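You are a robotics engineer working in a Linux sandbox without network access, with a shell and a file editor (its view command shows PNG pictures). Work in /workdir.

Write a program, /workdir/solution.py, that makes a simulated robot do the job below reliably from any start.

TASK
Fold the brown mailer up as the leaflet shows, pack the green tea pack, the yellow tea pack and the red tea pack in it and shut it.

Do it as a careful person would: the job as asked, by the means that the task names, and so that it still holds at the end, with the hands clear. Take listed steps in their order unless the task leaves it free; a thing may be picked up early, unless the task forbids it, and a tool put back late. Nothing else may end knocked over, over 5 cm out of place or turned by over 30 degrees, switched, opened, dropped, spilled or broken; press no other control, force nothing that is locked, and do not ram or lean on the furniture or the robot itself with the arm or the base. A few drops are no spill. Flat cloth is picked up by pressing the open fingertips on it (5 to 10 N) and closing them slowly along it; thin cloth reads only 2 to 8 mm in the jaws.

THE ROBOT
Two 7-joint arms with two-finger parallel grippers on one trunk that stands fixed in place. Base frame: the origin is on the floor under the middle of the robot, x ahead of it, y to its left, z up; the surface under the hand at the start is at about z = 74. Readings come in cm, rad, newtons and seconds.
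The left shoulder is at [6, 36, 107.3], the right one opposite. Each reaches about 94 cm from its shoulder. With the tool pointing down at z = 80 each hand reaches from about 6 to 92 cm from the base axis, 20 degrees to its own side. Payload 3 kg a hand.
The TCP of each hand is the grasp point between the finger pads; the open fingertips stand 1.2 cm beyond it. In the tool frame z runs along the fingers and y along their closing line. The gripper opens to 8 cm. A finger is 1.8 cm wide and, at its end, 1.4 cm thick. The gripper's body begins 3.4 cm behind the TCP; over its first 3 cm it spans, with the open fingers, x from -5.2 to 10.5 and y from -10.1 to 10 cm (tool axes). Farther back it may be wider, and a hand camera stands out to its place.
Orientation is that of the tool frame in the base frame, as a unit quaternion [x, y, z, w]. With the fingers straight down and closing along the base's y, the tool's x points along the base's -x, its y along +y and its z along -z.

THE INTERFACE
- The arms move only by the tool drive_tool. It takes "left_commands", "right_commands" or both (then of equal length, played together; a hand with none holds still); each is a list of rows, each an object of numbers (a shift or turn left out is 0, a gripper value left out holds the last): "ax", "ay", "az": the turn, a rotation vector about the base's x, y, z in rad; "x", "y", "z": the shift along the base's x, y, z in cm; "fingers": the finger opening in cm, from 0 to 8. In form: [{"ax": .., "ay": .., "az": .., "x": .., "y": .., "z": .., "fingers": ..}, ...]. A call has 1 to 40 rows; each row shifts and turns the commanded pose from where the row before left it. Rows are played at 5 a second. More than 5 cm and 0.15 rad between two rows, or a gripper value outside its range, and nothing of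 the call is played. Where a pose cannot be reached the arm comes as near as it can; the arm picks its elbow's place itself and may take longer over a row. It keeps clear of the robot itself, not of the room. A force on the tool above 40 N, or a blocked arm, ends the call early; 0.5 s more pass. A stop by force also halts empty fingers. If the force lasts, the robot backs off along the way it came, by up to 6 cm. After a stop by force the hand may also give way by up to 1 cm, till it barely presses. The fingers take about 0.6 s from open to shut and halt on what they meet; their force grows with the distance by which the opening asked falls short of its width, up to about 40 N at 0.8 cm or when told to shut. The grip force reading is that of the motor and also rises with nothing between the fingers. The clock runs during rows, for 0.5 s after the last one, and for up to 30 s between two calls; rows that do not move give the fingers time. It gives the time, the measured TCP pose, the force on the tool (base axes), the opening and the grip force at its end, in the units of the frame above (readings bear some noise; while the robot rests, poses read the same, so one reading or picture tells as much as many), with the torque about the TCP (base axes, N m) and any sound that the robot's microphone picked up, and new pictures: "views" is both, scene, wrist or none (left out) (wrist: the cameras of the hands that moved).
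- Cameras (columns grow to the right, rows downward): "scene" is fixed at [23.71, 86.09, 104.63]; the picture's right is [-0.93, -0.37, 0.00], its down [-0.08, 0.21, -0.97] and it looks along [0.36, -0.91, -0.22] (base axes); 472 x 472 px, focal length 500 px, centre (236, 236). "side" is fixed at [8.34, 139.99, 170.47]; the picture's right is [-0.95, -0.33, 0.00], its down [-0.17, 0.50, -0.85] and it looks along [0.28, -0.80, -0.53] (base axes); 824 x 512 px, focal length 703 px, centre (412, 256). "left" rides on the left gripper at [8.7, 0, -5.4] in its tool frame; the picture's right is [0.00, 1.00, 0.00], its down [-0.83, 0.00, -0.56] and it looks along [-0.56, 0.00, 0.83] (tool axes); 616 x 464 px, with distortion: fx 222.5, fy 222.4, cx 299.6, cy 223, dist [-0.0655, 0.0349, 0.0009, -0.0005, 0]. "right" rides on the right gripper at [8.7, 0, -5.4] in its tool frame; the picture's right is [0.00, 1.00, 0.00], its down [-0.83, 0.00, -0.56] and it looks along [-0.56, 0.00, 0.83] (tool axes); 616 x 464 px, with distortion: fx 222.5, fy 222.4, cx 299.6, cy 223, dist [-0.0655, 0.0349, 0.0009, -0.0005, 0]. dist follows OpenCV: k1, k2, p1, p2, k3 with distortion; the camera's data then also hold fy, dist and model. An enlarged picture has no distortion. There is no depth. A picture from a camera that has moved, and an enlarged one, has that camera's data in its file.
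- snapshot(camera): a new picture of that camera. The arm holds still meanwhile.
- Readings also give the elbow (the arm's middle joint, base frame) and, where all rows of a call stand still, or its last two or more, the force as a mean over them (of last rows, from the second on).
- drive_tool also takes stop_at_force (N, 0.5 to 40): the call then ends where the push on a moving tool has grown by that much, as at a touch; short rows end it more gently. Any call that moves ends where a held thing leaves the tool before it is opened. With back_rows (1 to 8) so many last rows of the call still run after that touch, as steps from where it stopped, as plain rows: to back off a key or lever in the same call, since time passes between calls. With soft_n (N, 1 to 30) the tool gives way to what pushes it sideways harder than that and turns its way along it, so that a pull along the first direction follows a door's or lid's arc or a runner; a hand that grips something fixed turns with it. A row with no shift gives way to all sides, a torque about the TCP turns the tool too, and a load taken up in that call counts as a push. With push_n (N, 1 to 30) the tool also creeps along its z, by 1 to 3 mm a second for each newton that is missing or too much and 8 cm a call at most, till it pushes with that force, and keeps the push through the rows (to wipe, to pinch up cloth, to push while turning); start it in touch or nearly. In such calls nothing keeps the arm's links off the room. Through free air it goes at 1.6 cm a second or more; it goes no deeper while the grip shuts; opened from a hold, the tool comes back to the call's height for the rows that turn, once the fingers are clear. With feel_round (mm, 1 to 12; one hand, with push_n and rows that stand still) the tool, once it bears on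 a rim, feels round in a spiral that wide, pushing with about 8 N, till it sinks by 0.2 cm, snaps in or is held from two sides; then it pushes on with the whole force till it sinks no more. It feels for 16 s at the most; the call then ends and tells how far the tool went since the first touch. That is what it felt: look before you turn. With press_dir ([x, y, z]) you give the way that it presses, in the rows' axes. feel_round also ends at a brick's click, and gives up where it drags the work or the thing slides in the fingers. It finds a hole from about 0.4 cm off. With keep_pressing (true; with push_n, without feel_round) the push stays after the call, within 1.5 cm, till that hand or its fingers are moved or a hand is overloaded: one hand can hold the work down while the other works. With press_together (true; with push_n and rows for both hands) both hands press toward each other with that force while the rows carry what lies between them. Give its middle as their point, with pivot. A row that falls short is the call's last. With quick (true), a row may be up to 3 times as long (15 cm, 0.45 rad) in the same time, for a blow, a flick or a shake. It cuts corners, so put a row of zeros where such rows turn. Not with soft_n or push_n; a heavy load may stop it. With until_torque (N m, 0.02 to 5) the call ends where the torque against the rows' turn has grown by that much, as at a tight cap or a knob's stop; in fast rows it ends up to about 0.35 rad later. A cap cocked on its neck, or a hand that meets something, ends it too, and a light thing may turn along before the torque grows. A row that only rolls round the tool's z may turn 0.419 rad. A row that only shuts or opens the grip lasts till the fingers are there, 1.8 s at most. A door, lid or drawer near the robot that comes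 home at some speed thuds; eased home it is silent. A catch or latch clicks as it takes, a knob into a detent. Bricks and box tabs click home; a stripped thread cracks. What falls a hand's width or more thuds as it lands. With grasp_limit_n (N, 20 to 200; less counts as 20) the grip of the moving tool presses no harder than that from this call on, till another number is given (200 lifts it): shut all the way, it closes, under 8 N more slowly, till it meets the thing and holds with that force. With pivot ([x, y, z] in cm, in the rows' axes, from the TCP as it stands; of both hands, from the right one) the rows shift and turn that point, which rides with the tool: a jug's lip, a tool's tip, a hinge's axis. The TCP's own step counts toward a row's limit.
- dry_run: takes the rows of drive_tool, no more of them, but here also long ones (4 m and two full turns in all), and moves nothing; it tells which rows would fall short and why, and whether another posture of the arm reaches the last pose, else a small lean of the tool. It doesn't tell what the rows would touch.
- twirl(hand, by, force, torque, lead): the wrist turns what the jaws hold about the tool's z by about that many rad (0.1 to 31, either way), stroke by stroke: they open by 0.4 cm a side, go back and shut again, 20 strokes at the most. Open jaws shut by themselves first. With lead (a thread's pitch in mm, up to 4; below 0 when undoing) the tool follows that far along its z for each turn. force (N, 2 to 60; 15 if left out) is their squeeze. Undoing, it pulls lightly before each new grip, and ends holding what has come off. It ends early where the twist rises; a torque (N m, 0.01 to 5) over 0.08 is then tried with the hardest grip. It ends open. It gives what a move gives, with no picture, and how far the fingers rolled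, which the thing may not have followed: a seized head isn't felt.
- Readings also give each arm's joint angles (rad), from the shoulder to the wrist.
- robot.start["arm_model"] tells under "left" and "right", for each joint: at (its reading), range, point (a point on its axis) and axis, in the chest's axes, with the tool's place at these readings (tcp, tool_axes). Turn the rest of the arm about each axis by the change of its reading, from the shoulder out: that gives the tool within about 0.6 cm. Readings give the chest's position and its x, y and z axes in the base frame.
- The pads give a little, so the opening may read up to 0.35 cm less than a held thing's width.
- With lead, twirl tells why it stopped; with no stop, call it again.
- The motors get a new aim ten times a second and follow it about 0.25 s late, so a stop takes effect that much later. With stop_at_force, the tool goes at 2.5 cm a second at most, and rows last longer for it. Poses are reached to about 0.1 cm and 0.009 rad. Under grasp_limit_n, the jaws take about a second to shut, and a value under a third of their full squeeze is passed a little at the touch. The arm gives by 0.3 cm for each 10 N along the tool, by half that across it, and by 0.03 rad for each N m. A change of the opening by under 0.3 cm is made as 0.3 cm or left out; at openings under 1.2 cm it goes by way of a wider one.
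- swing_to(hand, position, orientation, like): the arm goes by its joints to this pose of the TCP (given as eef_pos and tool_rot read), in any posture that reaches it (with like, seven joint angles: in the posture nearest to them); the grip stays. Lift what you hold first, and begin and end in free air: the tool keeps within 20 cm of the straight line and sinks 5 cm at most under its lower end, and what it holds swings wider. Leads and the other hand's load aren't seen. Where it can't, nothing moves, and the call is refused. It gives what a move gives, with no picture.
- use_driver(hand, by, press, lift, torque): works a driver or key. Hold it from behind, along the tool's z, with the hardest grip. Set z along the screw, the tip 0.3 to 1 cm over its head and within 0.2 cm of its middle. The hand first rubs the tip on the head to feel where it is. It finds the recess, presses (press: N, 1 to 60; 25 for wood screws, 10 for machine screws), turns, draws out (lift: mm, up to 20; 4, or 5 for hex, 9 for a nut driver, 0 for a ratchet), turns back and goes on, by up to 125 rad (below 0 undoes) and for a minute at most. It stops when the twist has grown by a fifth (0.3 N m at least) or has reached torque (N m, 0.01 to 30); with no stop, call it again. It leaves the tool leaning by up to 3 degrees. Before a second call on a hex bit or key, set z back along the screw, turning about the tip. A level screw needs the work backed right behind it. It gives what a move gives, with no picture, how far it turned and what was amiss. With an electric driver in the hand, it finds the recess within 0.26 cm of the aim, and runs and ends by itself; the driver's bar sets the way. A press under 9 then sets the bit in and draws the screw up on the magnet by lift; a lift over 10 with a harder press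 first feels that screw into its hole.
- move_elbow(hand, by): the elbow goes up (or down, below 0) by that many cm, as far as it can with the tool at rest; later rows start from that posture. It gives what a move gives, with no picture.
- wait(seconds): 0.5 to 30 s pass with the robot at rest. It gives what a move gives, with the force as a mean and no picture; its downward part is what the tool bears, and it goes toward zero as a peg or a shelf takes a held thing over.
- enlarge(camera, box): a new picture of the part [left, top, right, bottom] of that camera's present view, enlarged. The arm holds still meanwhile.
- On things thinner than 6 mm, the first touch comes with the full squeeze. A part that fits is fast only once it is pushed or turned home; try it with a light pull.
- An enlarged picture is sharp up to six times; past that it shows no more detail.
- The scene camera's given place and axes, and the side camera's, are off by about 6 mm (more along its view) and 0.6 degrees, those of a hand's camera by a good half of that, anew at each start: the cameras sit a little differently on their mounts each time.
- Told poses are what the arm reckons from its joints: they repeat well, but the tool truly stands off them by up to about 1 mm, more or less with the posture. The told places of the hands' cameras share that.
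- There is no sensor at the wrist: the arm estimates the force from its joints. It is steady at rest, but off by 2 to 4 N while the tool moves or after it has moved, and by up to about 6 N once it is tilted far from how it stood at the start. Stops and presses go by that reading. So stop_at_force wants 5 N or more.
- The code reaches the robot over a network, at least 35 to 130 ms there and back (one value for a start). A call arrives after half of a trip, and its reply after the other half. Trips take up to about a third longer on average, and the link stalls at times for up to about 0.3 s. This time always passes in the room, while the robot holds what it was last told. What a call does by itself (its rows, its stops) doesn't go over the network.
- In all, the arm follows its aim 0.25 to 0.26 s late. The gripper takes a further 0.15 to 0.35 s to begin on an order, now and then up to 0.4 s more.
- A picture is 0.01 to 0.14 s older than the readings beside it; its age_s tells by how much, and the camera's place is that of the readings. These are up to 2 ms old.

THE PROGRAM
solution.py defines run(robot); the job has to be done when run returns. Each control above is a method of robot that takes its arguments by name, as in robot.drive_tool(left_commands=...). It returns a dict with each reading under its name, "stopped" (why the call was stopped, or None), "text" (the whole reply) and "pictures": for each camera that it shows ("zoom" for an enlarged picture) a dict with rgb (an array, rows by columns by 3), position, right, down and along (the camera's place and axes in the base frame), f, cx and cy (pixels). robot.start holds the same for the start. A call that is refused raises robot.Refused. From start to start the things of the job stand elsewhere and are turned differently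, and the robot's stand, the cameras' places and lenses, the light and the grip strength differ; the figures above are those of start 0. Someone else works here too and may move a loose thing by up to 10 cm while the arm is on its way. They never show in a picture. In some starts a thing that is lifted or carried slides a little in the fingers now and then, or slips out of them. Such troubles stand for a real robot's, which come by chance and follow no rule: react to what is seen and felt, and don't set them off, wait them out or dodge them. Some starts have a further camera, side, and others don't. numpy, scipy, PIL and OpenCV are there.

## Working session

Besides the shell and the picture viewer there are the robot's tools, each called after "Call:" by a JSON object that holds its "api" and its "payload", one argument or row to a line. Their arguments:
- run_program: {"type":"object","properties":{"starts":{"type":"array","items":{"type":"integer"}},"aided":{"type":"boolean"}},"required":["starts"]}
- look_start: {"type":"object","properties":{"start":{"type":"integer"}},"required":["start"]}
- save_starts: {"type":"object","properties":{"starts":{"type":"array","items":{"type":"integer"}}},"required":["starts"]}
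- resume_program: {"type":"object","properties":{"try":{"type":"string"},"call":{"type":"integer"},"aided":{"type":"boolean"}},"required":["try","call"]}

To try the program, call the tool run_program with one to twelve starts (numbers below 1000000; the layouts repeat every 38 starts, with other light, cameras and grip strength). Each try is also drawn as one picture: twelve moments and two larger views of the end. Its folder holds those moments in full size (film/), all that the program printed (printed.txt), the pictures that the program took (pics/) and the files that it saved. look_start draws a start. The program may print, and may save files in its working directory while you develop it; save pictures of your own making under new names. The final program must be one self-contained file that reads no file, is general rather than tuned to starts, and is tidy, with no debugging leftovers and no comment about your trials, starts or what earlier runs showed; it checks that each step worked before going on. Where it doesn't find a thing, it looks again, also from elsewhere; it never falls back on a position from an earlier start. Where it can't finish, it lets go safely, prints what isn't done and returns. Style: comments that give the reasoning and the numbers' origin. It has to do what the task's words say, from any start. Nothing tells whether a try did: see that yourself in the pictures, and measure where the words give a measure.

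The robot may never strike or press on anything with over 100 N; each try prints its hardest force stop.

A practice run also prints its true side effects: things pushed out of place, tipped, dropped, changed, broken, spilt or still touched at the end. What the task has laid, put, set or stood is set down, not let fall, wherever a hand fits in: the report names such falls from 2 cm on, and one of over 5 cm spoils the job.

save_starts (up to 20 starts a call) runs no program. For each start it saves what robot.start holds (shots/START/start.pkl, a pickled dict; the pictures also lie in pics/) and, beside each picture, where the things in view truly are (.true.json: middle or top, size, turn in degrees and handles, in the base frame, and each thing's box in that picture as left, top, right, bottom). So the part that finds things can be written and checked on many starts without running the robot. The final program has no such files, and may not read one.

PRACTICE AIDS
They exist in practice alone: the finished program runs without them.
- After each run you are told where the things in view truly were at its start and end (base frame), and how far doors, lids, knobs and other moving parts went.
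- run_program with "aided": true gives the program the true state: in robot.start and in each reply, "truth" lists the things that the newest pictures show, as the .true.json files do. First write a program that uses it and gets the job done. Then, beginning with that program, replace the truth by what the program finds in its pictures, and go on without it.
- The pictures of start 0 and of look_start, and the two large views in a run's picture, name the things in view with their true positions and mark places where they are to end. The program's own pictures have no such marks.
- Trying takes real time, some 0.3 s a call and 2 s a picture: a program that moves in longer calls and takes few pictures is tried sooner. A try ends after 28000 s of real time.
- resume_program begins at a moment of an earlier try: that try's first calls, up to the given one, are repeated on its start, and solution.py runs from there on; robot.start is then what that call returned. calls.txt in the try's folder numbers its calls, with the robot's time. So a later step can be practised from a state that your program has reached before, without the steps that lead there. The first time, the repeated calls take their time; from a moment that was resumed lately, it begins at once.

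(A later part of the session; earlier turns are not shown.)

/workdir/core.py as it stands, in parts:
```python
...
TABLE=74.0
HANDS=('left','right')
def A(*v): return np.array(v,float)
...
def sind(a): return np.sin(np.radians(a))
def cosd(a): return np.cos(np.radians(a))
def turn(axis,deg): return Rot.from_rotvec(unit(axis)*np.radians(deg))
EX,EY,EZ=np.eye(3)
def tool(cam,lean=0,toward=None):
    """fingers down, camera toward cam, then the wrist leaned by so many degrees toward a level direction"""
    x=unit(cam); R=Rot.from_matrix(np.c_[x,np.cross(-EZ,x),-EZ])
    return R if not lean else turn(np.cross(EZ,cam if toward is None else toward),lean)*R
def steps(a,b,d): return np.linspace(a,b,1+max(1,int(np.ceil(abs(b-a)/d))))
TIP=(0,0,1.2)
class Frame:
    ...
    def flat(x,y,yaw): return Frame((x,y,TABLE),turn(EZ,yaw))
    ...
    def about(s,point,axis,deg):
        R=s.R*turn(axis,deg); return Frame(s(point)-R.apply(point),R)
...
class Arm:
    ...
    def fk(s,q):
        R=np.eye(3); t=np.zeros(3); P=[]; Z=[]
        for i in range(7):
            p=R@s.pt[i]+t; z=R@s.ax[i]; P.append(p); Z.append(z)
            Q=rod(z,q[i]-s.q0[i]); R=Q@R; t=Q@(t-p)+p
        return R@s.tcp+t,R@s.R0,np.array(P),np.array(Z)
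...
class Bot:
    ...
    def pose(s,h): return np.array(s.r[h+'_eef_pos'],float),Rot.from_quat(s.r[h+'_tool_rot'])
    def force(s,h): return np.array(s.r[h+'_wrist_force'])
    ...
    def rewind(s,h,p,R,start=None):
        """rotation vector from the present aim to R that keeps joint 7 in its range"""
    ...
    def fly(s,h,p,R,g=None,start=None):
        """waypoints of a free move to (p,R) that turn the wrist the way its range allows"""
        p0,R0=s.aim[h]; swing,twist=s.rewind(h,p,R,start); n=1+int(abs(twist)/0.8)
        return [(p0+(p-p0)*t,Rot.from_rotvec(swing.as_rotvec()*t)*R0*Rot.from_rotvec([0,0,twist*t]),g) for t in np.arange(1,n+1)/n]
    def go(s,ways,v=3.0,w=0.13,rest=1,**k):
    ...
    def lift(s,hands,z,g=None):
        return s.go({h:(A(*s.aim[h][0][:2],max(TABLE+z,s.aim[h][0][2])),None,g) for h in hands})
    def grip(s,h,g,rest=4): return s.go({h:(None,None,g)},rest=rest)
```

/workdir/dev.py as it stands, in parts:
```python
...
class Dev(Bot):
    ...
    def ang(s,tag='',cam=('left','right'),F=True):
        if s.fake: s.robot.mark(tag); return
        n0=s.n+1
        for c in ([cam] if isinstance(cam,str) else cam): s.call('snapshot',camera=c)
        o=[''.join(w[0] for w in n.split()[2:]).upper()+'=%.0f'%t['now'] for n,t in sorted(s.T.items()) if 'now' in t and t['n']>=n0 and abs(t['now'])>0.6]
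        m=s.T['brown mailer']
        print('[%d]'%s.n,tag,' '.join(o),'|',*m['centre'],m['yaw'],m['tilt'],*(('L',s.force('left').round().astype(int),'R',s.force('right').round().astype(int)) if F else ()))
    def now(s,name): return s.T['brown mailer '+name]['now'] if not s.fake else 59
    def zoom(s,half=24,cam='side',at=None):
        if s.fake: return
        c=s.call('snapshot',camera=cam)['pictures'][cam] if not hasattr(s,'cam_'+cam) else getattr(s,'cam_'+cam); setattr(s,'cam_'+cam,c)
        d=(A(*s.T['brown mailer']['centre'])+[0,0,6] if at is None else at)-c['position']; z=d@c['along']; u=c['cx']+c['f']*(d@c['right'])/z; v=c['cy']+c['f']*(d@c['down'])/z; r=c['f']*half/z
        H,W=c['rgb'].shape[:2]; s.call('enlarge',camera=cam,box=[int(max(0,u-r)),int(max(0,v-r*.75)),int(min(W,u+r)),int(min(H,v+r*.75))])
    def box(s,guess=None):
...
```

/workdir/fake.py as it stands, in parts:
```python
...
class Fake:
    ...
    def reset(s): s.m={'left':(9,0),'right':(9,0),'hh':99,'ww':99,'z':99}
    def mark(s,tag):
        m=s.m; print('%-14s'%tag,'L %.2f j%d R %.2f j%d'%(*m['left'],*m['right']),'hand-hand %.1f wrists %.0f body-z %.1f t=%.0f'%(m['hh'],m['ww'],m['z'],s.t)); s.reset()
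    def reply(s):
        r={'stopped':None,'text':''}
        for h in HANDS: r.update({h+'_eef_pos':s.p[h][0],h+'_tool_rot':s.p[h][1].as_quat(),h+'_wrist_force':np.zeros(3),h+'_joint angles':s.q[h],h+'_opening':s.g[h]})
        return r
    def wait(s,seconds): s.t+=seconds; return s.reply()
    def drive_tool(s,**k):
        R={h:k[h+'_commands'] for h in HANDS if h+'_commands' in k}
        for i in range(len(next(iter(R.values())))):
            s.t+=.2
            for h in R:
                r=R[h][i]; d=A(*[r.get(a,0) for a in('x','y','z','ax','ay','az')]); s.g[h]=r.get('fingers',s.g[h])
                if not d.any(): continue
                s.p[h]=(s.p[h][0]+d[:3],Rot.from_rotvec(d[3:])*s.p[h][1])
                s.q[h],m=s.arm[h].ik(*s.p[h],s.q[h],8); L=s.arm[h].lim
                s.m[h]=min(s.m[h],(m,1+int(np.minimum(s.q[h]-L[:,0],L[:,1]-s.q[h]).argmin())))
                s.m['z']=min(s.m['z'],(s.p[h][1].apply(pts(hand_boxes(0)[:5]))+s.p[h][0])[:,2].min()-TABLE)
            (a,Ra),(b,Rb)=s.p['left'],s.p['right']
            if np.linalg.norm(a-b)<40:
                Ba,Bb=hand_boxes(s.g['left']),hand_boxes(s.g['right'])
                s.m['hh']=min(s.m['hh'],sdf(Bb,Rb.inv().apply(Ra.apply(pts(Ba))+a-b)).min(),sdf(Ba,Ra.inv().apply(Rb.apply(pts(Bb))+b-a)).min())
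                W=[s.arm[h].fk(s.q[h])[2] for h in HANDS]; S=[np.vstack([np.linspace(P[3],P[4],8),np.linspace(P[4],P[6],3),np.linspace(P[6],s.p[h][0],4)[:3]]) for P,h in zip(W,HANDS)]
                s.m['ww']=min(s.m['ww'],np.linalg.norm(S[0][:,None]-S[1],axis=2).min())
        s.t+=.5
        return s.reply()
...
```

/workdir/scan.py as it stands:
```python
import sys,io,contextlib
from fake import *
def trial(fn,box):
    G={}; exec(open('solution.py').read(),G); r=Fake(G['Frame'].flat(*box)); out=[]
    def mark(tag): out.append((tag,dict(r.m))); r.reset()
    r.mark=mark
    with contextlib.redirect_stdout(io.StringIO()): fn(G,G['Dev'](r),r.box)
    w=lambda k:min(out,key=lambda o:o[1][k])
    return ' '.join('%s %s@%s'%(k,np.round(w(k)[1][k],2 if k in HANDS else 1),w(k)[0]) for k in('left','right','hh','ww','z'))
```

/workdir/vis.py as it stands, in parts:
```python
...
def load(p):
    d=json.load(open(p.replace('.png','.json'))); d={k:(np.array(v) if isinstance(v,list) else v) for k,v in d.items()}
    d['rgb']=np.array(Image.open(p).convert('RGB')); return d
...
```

```bash
cd /workdir && cat runs/019_start26/printed.txt | cut -c1-220; sed -n '/^def run/,$p' runs/019_start26/solution.py; cat runs/019_start26/calls.txt | cut -c1-110 | tail -32; cat runs/020_start26/printed.txt | cut -c1-200
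```

```text
[1]  FW=50 | [59.4, -10.1, 74.1] -89.0 0 FL [3.7 3.1 4.8] FR [-1.9  1.   0.3]
[7] 105 FW=101 | [59.6, -10.1, 74.2] -89.0 0 FL [-0.2  3.2 12.9] FR [-7.2  0.3  2.4]
[9] 30s FW=101 | [59.7, -10.1, 74.1] -89.0 0 FL [ 1.5  2.4 12.6] FR [-6.3  0.   2.2]
[11] back FW=59 | [59.7, -10.1, 74.1] -89.0 0 FL [ 1.6  2.5 12.6] FR [-2.9  1.3  2.7]
[13] 125 FW=121 | [59.7, -10.1, 74.1] -89.0 0 FL [ 1.8  2.4 12.4] FR [-7.5 -0.6  4.2]
[15] back FW=65 | [59.7, -10.1, 74.1] -89.0 0 FL [ 1.5  2.6 12.7] FR [-1.5  0.   1.5]
[17] 140 FW=136 LFE=-3 RFE=-3 | [59.7, -10.1, 74.1] -89.0 0 FL [ 2.2  2.2 12.3] FR [-8.1  0.5  6.2]
[19] back FW=73 LFE=-1 RFE=-1 | [59.7, -10.1, 74.1] -89.0 0 FL [ 1.7  2.3 12.6] FR [-2.2  0.8  2. ]
  STOP 20 stopped in row 29 (left hand): the force on the tool passed its limit at 40 N (the readings are from after the stop); the commanded pose is now the measured one
[21] 155 FW=138 LFE=-6 RFE=-6 | [60.0, -10.2, 74.1] -88.0 0 FL [ 2.1  2.3 -1.7] FR [-2.8  0.4  5. ]
[23] released FW=138 LFE=-5 RFE=-5 | [60.0, -10.2, 74.1] -88.0 0 FL [1.9 3.8 0.1] FR [-3.3 -1.5  5.1]
[25] 165 FW=146 LFE=-19 RFE=-19 | [61.4, -10.1, 74.1] -89.0 0 FL [ 2.9  3.2 -0.7] FR [-10.6   0.5  21.5]
  STOP 26 stopped in row 6 (right hand): the force on the tool passed its limit at 40 N (the readings are from after the stop); the commanded pose is now the measured one
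[27] 176 FW=146 LFE=-23 RFE=-23 | [61.8, -10.1, 74.1] -89.0 0 FL [ 2.   3.5 -1. ] FR [-4.2  0.9  8.9]
[29] back FW=85 LFE=-10 RFE=-10 | [63.0, -10.1, 74.1] -88.0 0 FL [ 2.3  3.5 -1.2] FR [-2.   1.6  2.5]
def run(robot):
    b=Bot(robot); b.ang('','right'); b.boxframe()
    D0=frame([0,0,-1],[-1,0,0])
    RL=Rx(-5)*Rz(180)*D0
    RR=Rx(25)*D0
    b.go(left=b.tip((0,-2,1.5),Rx(-25)*Rz(180)*D0,(0.7,0,1.2)),right=b.tip((3,-13,4),RR,(-.9,0,1.2)))
    b.go(left=b.tip((-4,0,1.5),RL,(0.7,0,1.2),g=8))
    b.go(left=b.tip((-4,4.7,1.5),RL,(0.7,0,1.2)))
    b.go(left=b.tip((-4,4.7,0.0),RL,(0.7,0,1.2)),v=0.4,hold=2)
    r=4.9
    def arc(a0,a1): return [b.tip((3,-5.91-r*np.cos(a)-.15*np.sin(a),0.15+r*np.sin(a)-.15*np.cos(a)),RR,(-0.9+np.clip(a-2.6,0,.3)*5,0,1.2)) for a in np.radians(np.linspace(a0,a1,2+abs(a1-a0)//4))]
    b.go(right=arc(30,105),hold=2); b.ang(105,'right')
    b.call('wait',seconds=30); b.ang('30s','right')
    b.go(right=arc(105,35),hold=2); b.ang('back','right')
    b.go(right=arc(35,125),hold=2); b.ang(125,'right')
    b.go(right=arc(125,40),hold=2); b.ang('back','right')
    b.go(right=arc(40,140),hold=2); b.ang(140,'right')
    b.go(right=arc(140,45),hold=2); b.ang('back','right')
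    b.go(right=arc(45,155),hold=2); b.ang(155,'right')
    b.go(left=[b.tip((-4,4.7,1.5),RL,(0.7,0,1.2)),b.tip((-20,8,8),RL,(0.7,0,1.2))]); b.ang('released','right')
    b.go(right=arc(155,165),hold=2); b.ang(165,'right')
    b.go(right=arc(165,176),hold=2); b.ang(176,'right')
    b.go(right=arc(176,50),hold=2); b.ang('back','right')
26 52.0 s snapshot
27 53.3 s drive_tool
28 53.4 s snapshot
29 53.4 s snapshot
30 54.2 s drive_tool
31 55.3 s drive_tool
32 56.3 s drive_tool
33 58.0 s drive_tool
34 63.0 s drive_tool
35 63.0 s snapshot
36 93.6 s wait
37 93.6 s snapshot
38 98.4 s drive_tool
39 98.4 s snapshot
40 104.2 s drive_tool
41 104.2 s snapshot
42 109.8 s drive_tool
43 109.8 s snapshot
44 116.2 s drive_tool
45 116.2 s snapshot
46 122.2 s drive_tool
47 122.2 s snapshot
48 128.5 s drive_tool
49 128.6 s snapshot
50 130.3 s drive_tool
51 130.4 s snapshot
52 132.1 s drive_tool
53 132.2 s snapshot
54 133.8 s drive_tool
55 133.8 s snapshot
56 141.3 s drive_tool
57 141.4 s snapshot
[1]  FW=53 | [59.5, -10.0, 74.2] -90.0 0 FL [5.3 2.9 4.6] FR [-6.2 -0.1 -3.2]
  off 2 right [-1.97  0.02  1.26] 0.005 ['right hand out of reach, approached as far as the arm can: row 11 (row 11: the arm would meet the other arm; short by 0.7 cm and 0.0 rad)']
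  off 3 right [4.65 0.02 1.17] 0.005 ['right hand out of reach, approached as far as the arm can: row 1 (row 1: the arm would meet the other arm; short by 2.3 cm and 0.0 rad)']
[4] back FW=107 | [59.5, -10.1, 74.1] -89.0 0 FL [4.9 2.3 4.4] FR [-7.2  0.5  2.1]
  off 5 right [-1.83  0.    1.09] 0.004 ['right hand out of reach, approached as far as the arm can: row 11 (row 11: the arm would meet the other arm; short by 0.6 cm and 0.0 rad)']
[7] [5] FW=110 | [59.5, -10.0, 74.1] -89.0 0 FL [4.  3.1 4.9] FR [-6.6  1.1  3. ]
  off 8 right [4.81 0.01 1.04] 0.003 ['right hand out of reach, approached as far as the arm can: row 1 (row 1: the arm would meet the other arm; short by 2.1 cm and 0.0 rad)']
[9] back FW=110 | [59.5, -10.0, 74.1] -89.0 0 FL [3.9 3.1 4.9] FR [-6.7  1.1  3. ]
  off 10 right [-1.83 -0.08  1.04] 0.005 ['right hand out of reach, approached as far as the arm can: row 11 (row 11: the arm would meet the other arm; short by 0.7 cm and 0.0 rad)']
[12] [10] FW=110 | [59.5, -10.1, 74.1] -89.0 0 FL [3.7 3.  5.5] FR [-8.   2.   2.8]
  off 13 right [ 4.81 -0.09  0.95] 0.005 ['right hand out of reach, approached as far as the arm can: row 1 (row 1: the arm would meet the other arm; short by 2.1 cm and 0.0 rad)']
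[14] back FW=110 | [59.5, -10.1, 74.1] -89.0 0 FL [3.7 3.2 5.3] FR [-8.1  1.9  2.8]
  off 15 right [-1.87  0.    1.06] 0.005 ['right hand out of reach, approached as far as the arm can: row 11 (row 11: the arm would meet the other arm; short by 0.7 cm and 0.0 rad)']
[17] [15] FW=109 | [59.5, -10.1, 74.1] -89.0 0 FL [3.6 3.1 5.2] FR [-6.3 -0.7  2.4]
  off 18 right [4.74 0.01 0.96] 0.005 ['right hand out of reach, approached as far as the arm can: row 1 (row 1: the arm would meet the other arm; short by 2.1 cm and 0.0 rad)']
[19] back FW=109 | [59.5, -10.1, 74.1] -89.0 0 FL [3.5 3.1 5.5] FR [-6.3 -0.6  2.4]
  off 20 right [-1.93  0.02  1.11] 0.004 ['right hand out of reach, approached as far as the arm can: row 11 (row 11: the arm would meet the other arm; short by 0.7 cm and 0.0 rad)']
[22] [30] FW=108 | [59.5, -10.1, 74.1] -89.0 0 FL [3.3 3.  5.5] FR [-6.3  0.6  2.7]
  off 23 right [4.71 0.   1.04] 0.004 ['right hand out of reach, approached as far as the arm can: row 1 (row 1: the arm would meet the other arm; short by 2.2 cm and 0.0 rad)']
[24] back FW=108 | [59.5, -10.1, 74.1] -89.0 0 FL [3.5 2.9 5.5] FR [-6.2  0.6  2.6]
  off 25 right [-1.87 -0.03  1.15] 0.005 ['right hand out of reach, approached as far as the arm can: row 11 (row 11: the arm would meet the other arm; short by 0.7 cm and 0.0 rad)']
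[28] [30, 30] FW=109 | [59.5, -10.1, 74.1] -89.0 0 FL [3.3 2.8 5.5] FR [-5.7  0.9  2.5]
  off 29 right [ 4.75 -0.05  1.05] 0.005 ['right hand out of reach, approached as far as the arm can: row 1 (row 1: the arm would meet the other arm; short by 2.2 cm and 0.0 rad)']
[30] back FW=109 | [59.5, -10.1, 74.1] -89.0 0 FL [3.3 2.7 5.4] FR [-5.7  1.   2.6]
  off 31 right [-1.9   0.    1.04] 0.006 ['right hand out of reach, approached as far as the arm can: row 11 (row 11: the arm would meet the other arm; short by 0.7 cm and 0.0 rad)']
[36] [30, 30, 30, 30] FW=109 | [59.5, -10.1, 74.1] -89.0 0 FL [3.1 2.4 5.2] FR [-5.9  0.8  1.6]
  off 37 right [ 4.73 -0.02  0.95] 0.005 ['right hand out of reach, approached as far as the arm can: row 1 (row 1: the arm would meet the other arm; short by 2.2 cm and 0.0 rad)']
[38] back FW=109 | [59.5, -10.1, 74.1] -89.0 0 FL [3.3 2.6 5.3] FR [-5.8  0.8  1.6]
[43] rest FW=109 | [59.5, -10.1, 74.1] -89.0 0 FL [3.2 2.3 5.2] FR [-5.5  0.7  1.3]
```

```bash
cd /workdir && cat > links.py <<'EOF'
"""sphere model of the arm's last links and the hand, for arm-arm clearance"""
import numpy as np
def spheres(arm,q):
    x,M,P,Z=arm.fk(q)
    # wrist centre: crossing of axes 5 and 6
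    a=np.linalg.lstsq(np.c_[Z[4],-Z[5]],P[5]-P[4],rcond=None)[0]; w=P[4]+a[0]*Z[4]
    e=P[3]+Z[3]*((w-P[3])@Z[3]); z5=Z[4]*np.sign((w-e)@Z[4]); z6=Z[5]; z7=M[:,2]
    o7=x+z7*((w-x)@z7); S=[]
    def seg(a,b,r,name,n=4):
        for t in np.linspace(0,1,n): S.append((*(a+(b-a)*t),r,name))
    seg(e-z6*4,e+z6*4,6.3,4,2); seg(w-z5*34,w-z5*21,5.6,5); seg(w-z5*17-z6*4,w-z5*9-z6*8.5,3.8,5); seg(w-z6*7.3-z5*3,w-z6*7.3,5.6,5,2)
    seg(w-z6*0,w+z6*1,4.8,6,2); seg(o7-z7*3.8,o7+z7*2,4.6,6,3); seg(o7+z7*7.5,o7+z7*8,4.6,7,2)
    S.append((*(x+M@[8.7+.6,0,-6.4]),2.6,9))
    seg(x+M@[0,-7,-7],x+M@[0,7,-7],3.3,8,6)
    return np.array(S)
def gap(arms,qs,skip=True):
    a,b=[spheres(arms[h],qs[h]) for h in('left','right')]
    d=np.linalg.norm(a[:,None,:3]-b[:,:3],axis=2)-a[:,3:4]-b[:,3]
    if skip: d[(a[:,4:5]>=8)&(b[:,4]>=8)]=99
    i,j=np.unravel_index(d.argmin(),d.shape); return d[i,j],int(a[i,4]),int(b[j,4])
EOF
cat > t.py <<'EOF'
import re,glob,pickle
from core import *; from links import *
for f in sorted(glob.glob('runs/*/log.txt')):
    n=int(f.split('start')[1].split('/')[0]); st=pickle.load(open('shots/%d/start.pkl'%n,'rb')); arms={h:Arm(st,h) for h in HANDS}; lo=(99,);hit=[]
    for x in open(f).read().split('#### ')[1:]:
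        if 'left_joint' not in x: continue
        q={h:np.array(eval(re.search(h+r'_joint angles: (.*)',x).group(1))) for h in HANDS}; g=gap(arms,q)
        if 'meet the other' in x: hit.append('%s:%.1f/%d%d'%(x.split()[0],*g))
        elif 'drive_tool' in x[:20]: lo=min(lo,(round(g[0],1),g[1:],x.split()[0]))
    print(f[5:8],'free min',lo,'refused',hit[:6])
EOF
python3 t.py
```

```text
015 free min (np.float64(13.1), (5, 8), '2') refused []
016 free min (np.float64(5.3), (5, 8), '18') refused []
017 free min (np.float64(1.1), (5, 6), '23') refused []
018 free min (np.float64(-0.6), (5, 6), '21') refused ['19:-0.8/56', '23:-0.6/56', '25:-0.6/56', '27:-0.6/56']
019 free min (np.float64(0.7), (5, 6), '20') refused []
020 free min (99,) refused ['2:0.6/56', '3:0.6/56', '5:0.4/56', '8:0.5/56', '10:0.6/56', '13:0.6/56']
021 free min (np.float64(2.3), (5, 7), '12') refused []
022 free min (np.float64(18.1), (5, 9), '15') refused []
024 free min (np.float64(1.3), (5, 5), '5') refused []
025 free min (np.float64(1.8), (7, 8), '25') refused []
026 free min (np.float64(7.6), (7, 8), '28') refused []
027 free min (np.float64(2.1), (7, 8), '148') refused []
028 free min (np.float64(6.9), (5, 8), '163') refused []
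029 free min (np.float64(11.9), (7, 8), '81') refused []
030 free min (np.float64(2.5), (5, 6), '13') refused []
030 free min (np.float64(1.2), (5, 7), '10') refused ['8:1.2/57', '9:1.2/57']
031 free min (np.float64(2.4), (5, 8), '75') refused ['42:-0.8/56', '46:-0.8/56', '78:0.6/58', '84:0.6/58']
```

```bash
cd /workdir
python3 - <<'EOF'
s=open('/workdir/fake.py').read()
a=s.index("                W=[s.arm[h].fk"); b=s.index("        s.t+=.5")
s=s[:a]+"                s.m['ww']=min(s.m['ww'],gap(s.arm,s.q)[0])\n"+s[b:]
s=s.replace("from core import *","from core import *\nfrom links import gap").replace("wrists %.0f","links %.1f").replace("np.linalg.norm(a-b)<40","np.linalg.norm(a-b)<60")
open('/workdir/fake.py','w').write(s)
EOF
cat > stages.py <<'EOF'
HY=5.91; HX=9.83; EAR=9.48; T2=0.15
def hand(s): return 'right' if s>0 else 'left'
def other(h): return HANDS[h=='left']
def home(h): return A(48,34 if h=='left' else -34,98)
def edge_of(R,d,r):
    """tool point of the fingertip edge that lies r from the closing centre toward d"""
    return (0,r*np.sign(R.apply(EY)@d),1.2)
def goto(b,ways,z=14,via=None):
    """up, over and down to the waypoints; a wrist that must turn far does so at its home"""
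    b.lift(list(ways),z); W={}
    for h,(p,R,g) in ways.items():
        top=A(p[0],p[1],max(p[2],TABLE+z)); W[h]=[]
        if abs(b.rewind(h,top,R)[1])>0.5 if via is None else via:
            keep=b.aim[h]; b.aim[h]=(home(h),keep[1]); W[h]=[(home(h),keep[1])]+b.fly(h,home(h),R,g,keep[0])+[(top,R,g)]; b.aim[h]=keep
        else: W[h]=b.fly(h,top,R,g)
    n=max(map(len,W.values())); b.go({h:w[:1]*(n-len(w))+w for h,w in W.items()},v=4.8,w=0.148)
    return b.go(ways)
def park(b,hands,z=20):
    b.lift(hands,z); b.go({h:(home(h),None) for h in hands},v=4.8)
    b.go({h:b.fly(h,home(h),tool(-EX),8) for h in hands},w=0.148)
def hold_pose(F,X,Y,cam,z): return F.at((X,Y,z),tool(cam),TIP,8)
def press(b,h,F,X,Y,cam): b.go({h:hold_pose(F,X,Y,cam,0.02)},v=0.4,rest=2)
class Flap:
    """a finger's back at the free edge of a flap that lies flat"""
    def __init__(s,F,hinge,out,L,cam,g=0):
        s.F=F; s.hinge=A(*hinge,0); s.out=A(*out,0); s.L=L; s.cam=cam; s.dz=0; s.g=g
    def at(s,r,z,lean=-2,g=None,face=1.35):
        g=s.g if g is None else g
        return s.F.at(s.hinge+s.out*r+EZ*(z+s.dz),tool(s.cam,lean,s.out),edge_of(tool(s.cam),-s.out,face+g/2),g)
    def arc(s,a,r,lean): return s.at(r*cosd(a)+T2*sind(a),T2+r*sind(a)-T2*cosd(a),lean)
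    def ready(s): return s.at(s.L+0.7,1.0)
def edge_lift(b,h,f,up,squeeze=0.25,gain=0.08):
    b.go({h:f.at(f.L+0.7,-0.1)},v=0.3,rest=2)
    f.dz+=b.pose(h)[0][2]-f.at(0,0)[0][2]-0.03
    b.go({h:[f.at(f.L+0.7,0.1),f.at(f.L+0.6,0)]})
    b.go({h:f.at(f.L-squeeze,0)},v=0.12)
    b.go({h:[f.at(np.sqrt(f.L**2-z*z)-squeeze-gain*min(z,3),z) for z in steps(0,up,0.4)[1:]]}); b.ang('lifted',h)
def fold_ear(b,F,sx,sy,h,cam=-1):
    hh=other(h); f=Flap(F,(sx*EAR,sy*8.3),(sx,0),5.47,cam*EY); spot=(-6.3*sx,1.0*sy,-sx*EX)
    goto(b,{hh:hold_pose(F,*spot,1.5),h:f.ready()},z=9); press(b,hh,F,*spot)
    edge_lift(b,h,f,2.5)
    b.go({h:[f.arc(a,np.interp(a,[32,90],[5.0,4.3]),np.interp(a,[32,90],[-2,10])) for a in steps(32,158,6)]}); b.wait(4); b.ang('ear over',h)
    b.go({h:[f.arc(a,4.3,10) for a in steps(158,78,10)]+[f.at(2.5,8,10)]}); b.lift([hh],9); b.ang('ear rest',h)
def drag(b,h,F,G,pose,centre=(0,5,0)):
    """slide the pinched blank from frame F to G; pose(frame) gives the hand's waypoint"""
    dy=(G.yaw-F.yaw+180)%360-180; c0,c1=F(centre),G(centre); way=[]
    for t in steps(0,1,1/max(abs(dy)/5,np.linalg.norm(c1-c0)/1.5,1)):
        R=turn(EZ,F.yaw+dy*t); way.append(pose(Frame(c0+(c1-c0)*t-R.apply(centre),R)))
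    b.go({h:way},rest=2)
def wall(F,sy,th): return F.about((0,sy*HY,T2),sy*EX,th)
def ear_grip(F,sx,sy,lean,th=0,back=0,g=None,cam=-1):
    """jaws on a standing ear whose wall is at angle th; lean is toward the wall's free edge"""
    return wall(F,sy,th).at((sx*EAR,sy*(HY+2.6),T2+4.1),tool(cam*EY,lean,sy*EY),(0,0,0.3+back),g)
def take_ear(b,h,*a,z=14,**k):
    goto(b,{h:ear_grip(*a,back=3.5,g=5,**k)},z); b.go({h:ear_grip(*a,**k)},v=1.5); b.grip(h,0)
def leave_ear(b,h,*a,**k):
    b.grip(h,4); b.go({h:ear_grip(*a,back=4,**k)},v=1.5)
def wall_grip(F,sx,th,r,g=None,tilt=0):
    """jaws on the end of the front wall, the pads r up from its hinge"""
    return wall(F,-1,th).at((sx*8.3,-HY-r,T2),turn(EX,90-tilt)*tool(sx*EX),(0,0,0.3),g)
def raise_walls(b,F,s):
    h,hh=hand(s),hand(-s)
    take_ear(b,h,F,s,1,45); b.go({h:[ear_grip(F,s,1,45,a) for a in steps(0,56,5)]}); b.wait(4); b.ang('back 56',h)
    b.go({h:[ear_grip(F,s,1,45,a) for a in steps(56,31,5)]}); leave_ear(b,h,F,s,1,45,31); b.ang('back rest',h)
    take_ear(b,h,F,s,-1,36); b.go({h:[ear_grip(F,s,-1,36,a) for a in steps(0,62,5)]}); b.ang('front 62',h)
    goto(b,{hh:wall_grip(F,-s,62,9,4)}); b.go({hh:wall_grip(F,-s,62,4.3)},v=1.5); b.grip(hh,0)
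    leave_ear(b,h,F,s,-1,36,62); b.lift([h],14); b.go({hh:[wall_grip(F,-s,a,4.3) for a in steps(62,90,4)]}); b.ang('front 90')
    th=b.now('back wall')
    take_ear(b,h,F,s,1,72,th); b.go({h:[ear_grip(F,s,1,72,a) for a in steps(th,92,4)]}); b.ang('back 92')
def trap(b,F,s):
    h,hh=hand(s),hand(-s)
    b.grip(hh,1.2); b.go({hh:wall_grip(F,-s,88,3.2,tilt=6)},v=0.5)
    for r in(2.8,2.6,2.4,2.2): b.go({hh:wall_grip(F,-s,88,r,tilt=6)},v=0.2,rest=3); print(r,b.force(hh),b.r[hh+'_torque'])
    b.grip(hh,0); b.ang('trapped'); leave_ear(b,h,F,s,1,72,92); b.lift([h],14); b.ang('held')
EOF
cat > e.py <<'EOF'
def run(robot):
    b=Dev(robot); F=b.box(); s=1; G=Frame.flat(*getattr(robot,'work',(57,-2,-112)))
    fold_ear(b,F,1,-1,'right'); park(b,['left']); F=b.box(F)
    take_ear(b,'right',F,1,-1,0); drag(b,'right',F,G,lambda f:ear_grip(f,1,-1,0)); leave_ear(b,'right',G,1,-1,0); F=b.box(G); b.ang('dragged')
    fold_ear(b,F,1,1,'right'); park(b,HANDS); F=b.box(F)
    fold_ear(b,F,-1,1,'left'); F=b.box(F)
    fold_ear(b,F,-1,-1,'left'); park(b,HANDS); F=b.box(F)
    raise_walls(b,F,s); trap(b,F,s); b.zoom(18)
EOF
sed -i "s/if not s.fake else 59/if not s.fake else 30/" dev.py; ./mk; python3 fake.py 59 -10 -91
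```

```text
lifted         L 0.43 j4 R 0.35 j4 hand-hand 6.5 links 8.5 body-z 4.2 t=17
ear over       L 9.00 j0 R 0.53 j4 hand-hand 0.5 links 3.2 body-z 4.3 t=26
ear rest       L 0.98 j2 R 0.51 j4 hand-hand 0.5 links 3.2 body-z 5.0 t=30
dragged        L 0.43 j4 R 0.49 j4 hand-hand 6.1 links 9.7 body-z 7.9 t=48
lifted         L 0.43 j4 R 0.60 j4 hand-hand 6.5 links 8.5 body-z 4.2 t=66
ear over       L 9.00 j0 R 0.89 j4 hand-hand 0.5 links 3.2 body-z 4.3 t=75
ear rest       L 1.02 j2 R 0.83 j4 hand-hand 0.5 links 3.2 body-z 5.0 t=79
lifted         L 0.43 j4 R 0.38 j4 hand-hand 5.8 links 4.0 body-z 4.2 t=103
ear over       L 0.83 j2 R 9.00 j0 hand-hand 0.5 links -0.7 body-z 4.3 t=112
ear rest       L 0.85 j2 R 0.89 j4 hand-hand 0.5 links -0.7 body-z 5.0 t=116
lifted         L 0.75 j4 R 0.84 j4 hand-hand 5.8 links 4.9 body-z 4.2 t=129
ear over       L 0.77 j4 R 9.00 j0 hand-hand 0.5 links 3.2 body-z 4.3 t=138
ear rest       L 0.77 j4 R 0.84 j4 hand-hand 0.5 links 3.2 body-z 5.0 t=142
back 56        L 0.43 j4 R 0.43 j4 hand-hand 5.8 links 8.7 body-z 3.8 t=162
back rest      L 9.00 j0 R 0.85 j4 hand-hand 28.5 links 30.0 body-z 7.8 t=167
front 62       L 9.00 j0 R -2.66 j7 hand-hand 19.9 links 21.5 body-z 1.8 t=178
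front 90       L 0.13 j4 R 0.99 j4 hand-hand 3.5 links 5.4 body-z 2.5 t=194
back 92        L 9.00 j0 R 0.67 j6 hand-hand 2.5 links 4.9 body-z 3.3 t=204Traceback (most recent call last):
  File "/workdir/fake.py", line 53, in <module>
    G={}; exec(open('solution.py').read(),G); G['run'](Fake(Frame.flat(*map(float,sys.argv[1:4]))))
                                              ~~~~~~~~^^^^^^^^^^^^^^^^^^^^^^^^^^^^^^^^^^^^^^^^^^^^^
  File "<string>", line 233, in run
  File "<string>", line 224, in trap
KeyError: 'left_torque'
```

```bash
cd /workdir && python3 - <<'EOF'
s=open('stages.py').read()
s=s.replace("spot=(-6.3*sx,1.0*sy,-sx*EX)","spot=(-11.6*sx,0,hcam*EY)").replace("def fold_ear(b,F,sx,sy,h,cam=-1)","def fold_ear(b,F,sx,sy,h,cam=-1,hcam=-1)")
open('stages.py','w').write(s)
s=open('fake.py').read()
s=s.replace("h+'_wrist_force':np.zeros(3),","h+'_wrist_force':np.zeros(3),h+'_torque':0,")
open('fake.py','w').write(s)
EOF
./mk; cat > t.py <<'EOF'
from scan import *
from multiprocessing import Pool
def g(box):
    def f(G,b,F):
        G['park'](b,HANDS); b.robot.reset(); G['raise_walls'](b,F,1)
    return box,trial(f,box)
for r in Pool(2).map(g,[(x,y,yaw) for yaw in(-90,-112,-130) for x in(48,57) for y in(-6,6)]): print(*r)
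EOF
time python3 t.py
```

```text
(48, -6, -90) left [0.13 4.  ]@front 90 right [-20.12   7.  ]@front 62 hh 2.5@back 92 ww 5.4@front 90 z 1.8@front 62
(48, 6, -90) left [0.1 4. ]@front 90 right [-14.43   7.  ]@front 62 hh 2.5@back 92 ww 5.4@front 90 z 1.8@front 62
(57, -6, -90) left [0.14 4.  ]@front 90 right [-12.62   7.  ]@front 62 hh 2.5@back 92 ww 5.4@front 90 z 1.8@front 62
(57, 6, -90) left [0.14 4.  ]@front 90 right [-5.81  2.  ]@back 56 hh 2.5@back 92 ww 5.4@front 90 z 1.8@front 62
(48, -6, -112) left [-7.03  3.  ]@front 90 right [-19.67   7.  ]@front 62 hh 2.5@back 92 ww -0.9@back 92 z 1.8@front 62
(48, 6, -112) left [-1.48  6.  ]@front 90 right [-5.01  7.  ]@front 62 hh 2.5@back 92 ww 3.3@back 92 z 1.8@front 62
(57, -6, -112) left [-9.69  3.  ]@front 90 right [-9.48  7.  ]@front 62 hh 2.5@back 92 ww -1.9@back 92 z 1.8@front 62
(57, 6, -112) left [-26.38   6.  ]@front 90 right [0.35 7.  ]@front 62 hh 2.5@back 92 ww -0.2@front 90 z 1.8@front 62
(48, -6, -130) left [-34.74   1.  ]@front 90 right [-13.6   7. ]@front 62 hh 2.5@back 92 ww 6.0@front 90 z 1.8@front 62
(48, 6, -130) left [-21.21   1.  ]@front 90 right [0.1 7. ]@front 62 hh 2.5@back 92 ww 0.3@front 90 z 1.8@front 62
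(57, -6, -130) left [-85.85   2.  ]@front 90 right [-1.16  7.  ]@front 62 hh 2.5@back 92 ww 7.3@front 90 z 1.8@front 62
(57, 6, -130) left [-18.84   1.  ]@front 90 right [0.42 7.  ]@front 62 hh 2.5@back 92 ww 1.6@front 90 z 1.8@front 62
real	0m4.725s
user	0m9.132s
sys	0m0.096s
```

```bash
cd /workdir && python3 - <<'EOF'
s=open('stages.py').read()
a=s.index("def raise_walls"); b=s.index("def trap")
s=s[:a]+'''def raise_walls(b,F,s):
    h,hh=hand(s),hand(-s)
    take_ear(b,h,F,s,-1,22); b.go({h:[ear_grip(F,s,-1,22,a) for a in steps(0,64,5)]}); b.ang('front 64',h)
    goto(b,{hh:wall_grip(F,-s,66,9,4)}); b.go({hh:wall_grip(F,-s,66,4.3)},v=1.5); b.grip(hh,0)
    leave_ear(b,h,F,s,-1,22,64); b.lift([h],14); b.go({hh:[wall_grip(F,-s,a,4.3) for a in steps(66,90,4)]}); b.ang('front 90')
    take_ear(b,h,F,s,1,45); b.go({h:[ear_grip(F,s,1,45,a) for a in steps(0,60,5)]}); b.wait(4); b.ang('back 60',h)
    b.go({h:[ear_grip(F,s,1,45,a) for a in steps(60,34,5)]}); b.grip(h,2.5); b.ang('back rest',h)
    th=b.now('back wall')
    b.go({h:ear_grip(F,s,1,75,th)}); b.grip(h,0); b.go({h:[ear_grip(F,s,1,75,a) for a in steps(th,92,4)]}); b.ang('back 92')
'''+s[b:].replace("1,72,92","1,75,92")
open('stages.py','w').write(s)
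EOF
./mk; sed -i 's/for yaw in(-90,-112,-130) for x in(48,57) for y in(-6,6)/for yaw in(-80,-90,-100) for x in(48,57) for y in(-6,2)/' t.py; python3 t.py
```

```text
(48, -6, -80) left [0.16 4.  ]@front 90 right [-5.92  3.  ]@front 64 hh 2.5@back 92 ww -5.1@front 90 z 3.4@front 90
(48, 2, -80) left [0.14 4.  ]@front 90 right [0.13 7.  ]@front 64 hh 2.5@back 92 ww 6.5@back 92 z 3.4@front 90
(57, -6, -80) left [0.19 4.  ]@front 90 right [-4.39  2.  ]@back 60 hh 2.5@back 92 ww 6.5@back 92 z 3.4@front 90
(57, 2, -80) left [0.19 4.  ]@front 90 right [-47.12   2.  ]@back 92 hh 2.5@back 92 ww 6.9@front 90 z 3.4@front 90
(48, -6, -90) left [0.14 4.  ]@front 90 right [-1.2  3. ]@front 64 hh 2.5@back 92 ww -2.3@front 90 z 3.4@front 90
(48, 2, -90) left [0.12 4.  ]@front 90 right [-1.33  7.  ]@front 64 hh 2.5@back 92 ww 6.5@back 92 z 3.4@front 90
(57, -6, -90) left [0.17 4.  ]@front 90 right [-1.57  4.  ]@back 60 hh 2.5@back 92 ww 6.5@back 92 z 3.4@front 90
(57, 2, -90) left [0.17 4.  ]@front 90 right [-4.23  2.  ]@back 60 hh 2.5@back 92 ww 6.5@back 92 z 3.4@front 90
(48, -6, -100) left [0.12 4.  ]@front 90 right [0.1 4. ]@front 64 hh 2.5@back 92 ww 1.5@front 90 z 3.4@front 90
(48, 2, -100) left [0.1 4. ]@front 90 right [0.2 4. ]@front 64 hh 2.5@back 92 ww 6.0@front 90 z 3.4@front 90
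(57, -6, -100) left [0.16 4.  ]@front 90 right [-1.62  7.  ]@front 64 hh 2.5@back 92 ww 6.5@back 92 z 3.4@front 90
(57, 2, -100) left [0.16 4.  ]@front 90 right [-49.46   2.  ]@back 92 hh 2.5@back 92 ww 6.9@front 90 z 3.4@front 90
```

```bash
cd /workdir && sed -i 's/s,1,45/s,1,38/g; s/steps(0,60,5)/steps(0,58,5)/; s/steps(60,34,5)/steps(58,33,5)/; s/s,1,75/s,1,68/g' stages.py && sed -i 's/(57,-2,-112)/(56,0,-105)/' e.py && ./mk; sed -i 's/for yaw in(-80,-90,-100) for x in(48,57) for y in(-6,2)/for yaw in(-100,-105,-112) for x in(48,56) for y in(0,4)/' t.py; python3 t.py; python3 fake.py 59 -10 -91 | cut -c1-90
```

```text
(48, 0, -100) left [0.11 4.  ]@front 90 right [0.18 4.  ]@front 64 hh 2.5@back 92 ww 4.8@front 90 z 2.5@back 92
(48, 4, -100) left [-5.45  3.  ]@front 90 right [-5.77  7.  ]@front 64 hh 2.5@back 92 ww -0.5@back 92 z 2.5@back 92
(56, 0, -100) left [0.16 4.  ]@front 90 right [0. 7.]@front 64 hh 2.5@back 92 ww 6.4@back 92 z 2.5@back 92
(56, 4, -100) left [0.16 4.  ]@front 90 right [0.13 7.  ]@front 64 hh 2.5@back 92 ww 6.4@back 92 z 2.5@back 92
(48, 0, -105) left [-4.7  3. ]@front 90 right [0.19 4.  ]@front 64 hh 2.5@back 92 ww -3.4@back 60 z 2.5@back 92
(48, 4, -105) left [-7.53  3.  ]@front 90 right [-4.86  7.  ]@front 64 hh 2.5@back 92 ww -1.6@back 92 z 2.5@back 92
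(56, 0, -105) left [0.16 4.  ]@front 90 right [0.01 7.  ]@front 64 hh 2.5@back 92 ww 6.4@back 92 z 2.5@back 92
(56, 4, -105) left [0.16 4.  ]@front 90 right [0.09 7.  ]@front 64 hh 2.5@back 92 ww 6.4@back 92 z 2.5@back 92
(48, 0, -112) left [-8.03  3.  ]@front 90 right [0.2 4. ]@front 64 hh 2.5@back 92 ww -2.6@back 60 z 2.5@back 92
(48, 4, -112) left [-5.44  6.  ]@front 90 right [-4.87  7.  ]@front 64 hh 2.5@back 92 ww 4.5@back 92 z 2.5@back 92
(56, 0, -112) left [0.17 4.  ]@front 90 right [-0.31  7.  ]@front 64 hh 2.5@back 92 ww 5.1@back 92 z 2.5@back 92
(56, 4, -112) left [0.17 4.  ]@front 90 right [0.06 7.  ]@front 64 hh 2.5@back 92 ww 0.6@back 92 z 2.5@back 92
lifted         L 0.86 j4 R 0.35 j4 hand-hand 6.7 links 12.6 body-z 4.2 t=13
ear over       L 9.00 j0 R 0.53 j4 hand-hand 2.1 links 7.0 body-z 4.3 t=22
ear rest       L 1.03 j2 R 0.51 j4 hand-hand 2.1 links 7.0 body-z 5.0 t=26
dragged        L 0.43 j4 R 0.49 j4 hand-hand 6.2 links 14.1 body-z 7.9 t=42
lifted         L 0.47 j4 R 0.61 j4 hand-hand 6.7 links 13.6 body-z 4.2 t=55
ear over       L 9.00 j0 R 0.95 j4 hand-hand 2.1 links 7.8 body-z 4.3 t=65
ear rest       L 0.95 j4 R 0.90 j4 hand-hand 2.1 links 7.8 body-z 5.0 t=69
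lifted         L 0.43 j4 R 0.40 j4 hand-hand 6.0 links 9.6 body-z 4.2 t=87
ear over       L 0.91 j2 R 9.00 j0 hand-hand 2.1 links 4.9 body-z 4.3 t=96
ear rest       L 0.93 j2 R 0.75 j4 hand-hand 2.1 links 4.9 body-z 5.0 t=100
lifted         L 0.63 j4 R 0.76 j4 hand-hand 6.0 links 10.5 body-z 4.2 t=113
ear over       L 0.66 j4 R 9.00 j0 hand-hand 2.1 links 7.8 body-z 4.3 t=122
ear rest       L 0.64 j4 R 0.76 j4 hand-hand 2.1 links 7.8 body-z 5.0 t=126
front 64       L 0.43 j4 R 0.11 j7 hand-hand 6.0 links 13.7 body-z 4.1 t=141
front 90       L 0.16 j4 R 1.02 j2 hand-hand 3.7 links 6.9 body-z 3.4 t=157
back 60        L 9.00 j0 R 0.68 j6 hand-hand 3.0 links 6.4 body-z 4.6 t=171
back rest      L 9.00 j0 R 0.78 j6 hand-hand 3.0 links 6.4 body-z 6.4 t=174
back 92        L 9.00 j0 R 0.57 j6 hand-hand 2.5 links 6.4 body-z 2.5 t=181
2.8 [0. 0. 0.] 0
2.6 [0. 0. 0.] 0
2.4 [0. 0. 0.] 0
2.2 [0. 0. 0.] 0
trapped        L 0.84 j4 R 9.00 j0 hand-hand 2.5 links 5.0 body-z 5.3 t=191
held           L 9.00 j0 R 0.59 j6 hand-hand 2.5 links 3.1 body-z 3.7 t=195
```

Call:
{"api": "run_program", "payload": {
  "starts": [26],
  "aided": true
}}

```text
start 26: the program crashed; ended at 0 s after 1 calls; force stops 0; side effects: none; picture: runs/032_start26/film.png
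truly, at the start (base frame, cm): brown mailer middle [59.0, -10.0, 74.1], turned -91.0 degrees; green tea pack middle [79.3, 19.6, 75.5], turned -99.0 degrees; brown mailer inside top [59.4, -10.0, 74.3], turned -91.0 degrees; yellow tea pack middle [70.9, -37.1, 75.5], turned 90.0 degrees; red tea pack middle [87.6, -27.3, 75.5], turned 176.0 degrees; brown mailer left inner wall middle [59.3, 9.1, 74.1], turned to 0.0 degrees (shut 90.0, open 0.0); brown mailer left wall top middle [59.2, 5.9, 74.1], turned to 0.0 degrees (shut 90.0, open 0.0); brown mailer left front ear middle [50.5, 2.2, 74.1], turned to -0.0 degrees (shut 90.0, open 0.0); brown mailer left outer wall middle [59.2, 2.7, 74.1], turned to -0.0 degrees (shut 90.0, open 0.0); brown mailer left back ear middle [67.8, 2.0, 74.1], turned to 0.0 degrees (shut 90.0, open 0.0); brown mailer front wall middle [50.3, -9.9, 74.1], turned to -0.0 degrees (shut 90.0, open 0.0); brown mailer right front ear middle [50.2, -22.0, 74.1], turned to -0.0 degrees (shut 90.0, open 0.0); brown mailer right inner wall middle [58.8, -29.2, 74.1], turned to 0.0 degrees (shut 90.0, open 0.0); brown mailer right wall top middle [58.8, -26.0, 74.1], turned to 0.0 degrees (shut 90.0, open 0.0); brown mailer back wall middle [67.8, -10.1, 74.1], turned to -0.0 degrees (shut 90.0, open 0.0); brown mailer left lid wing middle [76.7, 0.6, 74.1], turned to 0.0 degrees (shut 90.0, open 0.0)
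truly, at the end (base frame, cm): brown mailer middle [59.0, -10.0, 74.1], turned -91.0 degrees; green tea pack middle [79.3, 19.6, 75.5], turned -99.0 degrees; brown mailer inside top [59.4, -10.0, 74.3], turned -91.0 degrees; yellow tea pack middle [70.9, -37.1, 75.5], turned 90.0 degrees; red tea pack middle [87.6, -27.3, 75.5], turned 176.0 degrees; brown mailer left inner wall middle [59.3, 9.1, 74.1], turned to 0.0 degrees (shut 90.0, open 0.0); brown mailer left wall top middle [59.2, 5.9, 74.1], turned to 0.0 degrees (shut 90.0, open 0.0); brown mailer left front ear middle [50.5, 2.2, 74.1], turned to -0.0 degrees (shut 90.0, open 0.0); brown mailer left outer wall middle [59.2, 2.7, 74.1], turned to -0.0 degrees (shut 90.0, open 0.0); brown mailer left back ear middle [67.8, 2.0, 74.1], turned to 0.0 degrees (shut 90.0, open 0.0); brown mailer front wall middle [50.3, -9.9, 74.1], turned to -0.0 degrees (shut 90.0, open 0.0); brown mailer right front ear middle [50.2, -22.0, 74.1], turned to -0.0 degrees (shut 90.0, open 0.0); brown mailer right inner wall middle [58.8, -29.2, 74.1], turned to 0.0 degrees (shut 90.0, open 0.0); brown mailer right wall top middle [58.8, -26.0, 74.1], turned to 0.0 degrees (shut 90.0, open 0.0); brown mailer back wall middle [67.8, -10.1, 74.1], turned to -0.0 degrees (shut 90.0, open 0.0); brown mailer left lid wing middle [76.7, 0.6, 74.1], turned to 0.0 degrees (shut 90.0, open 0.0)
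truly, parts that move: brown mailer left inner wall turns from 90 (shut) to 0 (open) degrees: 0 at the start, 0 to 0 on the way, 0 at the end; brown mailer left wall top turns from 90 (shut) to 0 (open) degrees: 0 at the start, 0 to 0 on the way, 0 at the end; brown mailer left front ear turns from 90 (shut) to 0 (open) degrees: -0 at the start, -0 to -0 on the way, -0 at the end; brown mailer left outer wall turns from 90 (shut) to 0 (open) degrees: -0 at the start, -0 to -0 on the way, -0 at the end; brown mailer left back ear turns from 90 (shut) to 0 (open) degrees: 0 at the start, 0 to 0 on the way, 0 at the end; brown mailer front wall turns from 90 (shut) to 0 (open) degrees: -0 at the start, -0 to -0 on the way, -0 at the end; brown mailer right front ear turns from 90 (shut) to 0 (open) degrees: -0 at the start, -0 to -0 on the way, -0 at the end; brown mailer right inner wall turns from 90 (shut) to 0 (open) degrees: 0 at the start, 0 to 0 on the way, 0 at the end
Traceback (most recent call last):
  File "solution.py", line 227, in run
    b=Dev(robot); F=b.box(); s=1; G=Frame.flat(*getattr(robot,'work',(56,0,-105)))
                                    ~~~~~~~~~~^^^^^^^^^^^^^^^^^^^^^^^^^^^^^^^^^^^^
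TypeError: <run_path>.Frame.flat() argument after * must be an iterable, not function
```

```bash
cd /workdir && sed -i "s/\*getattr(robot,'work',(56,0,-105))/56,0,-105/" e.py && ./mk
```

```text
(no output)
```

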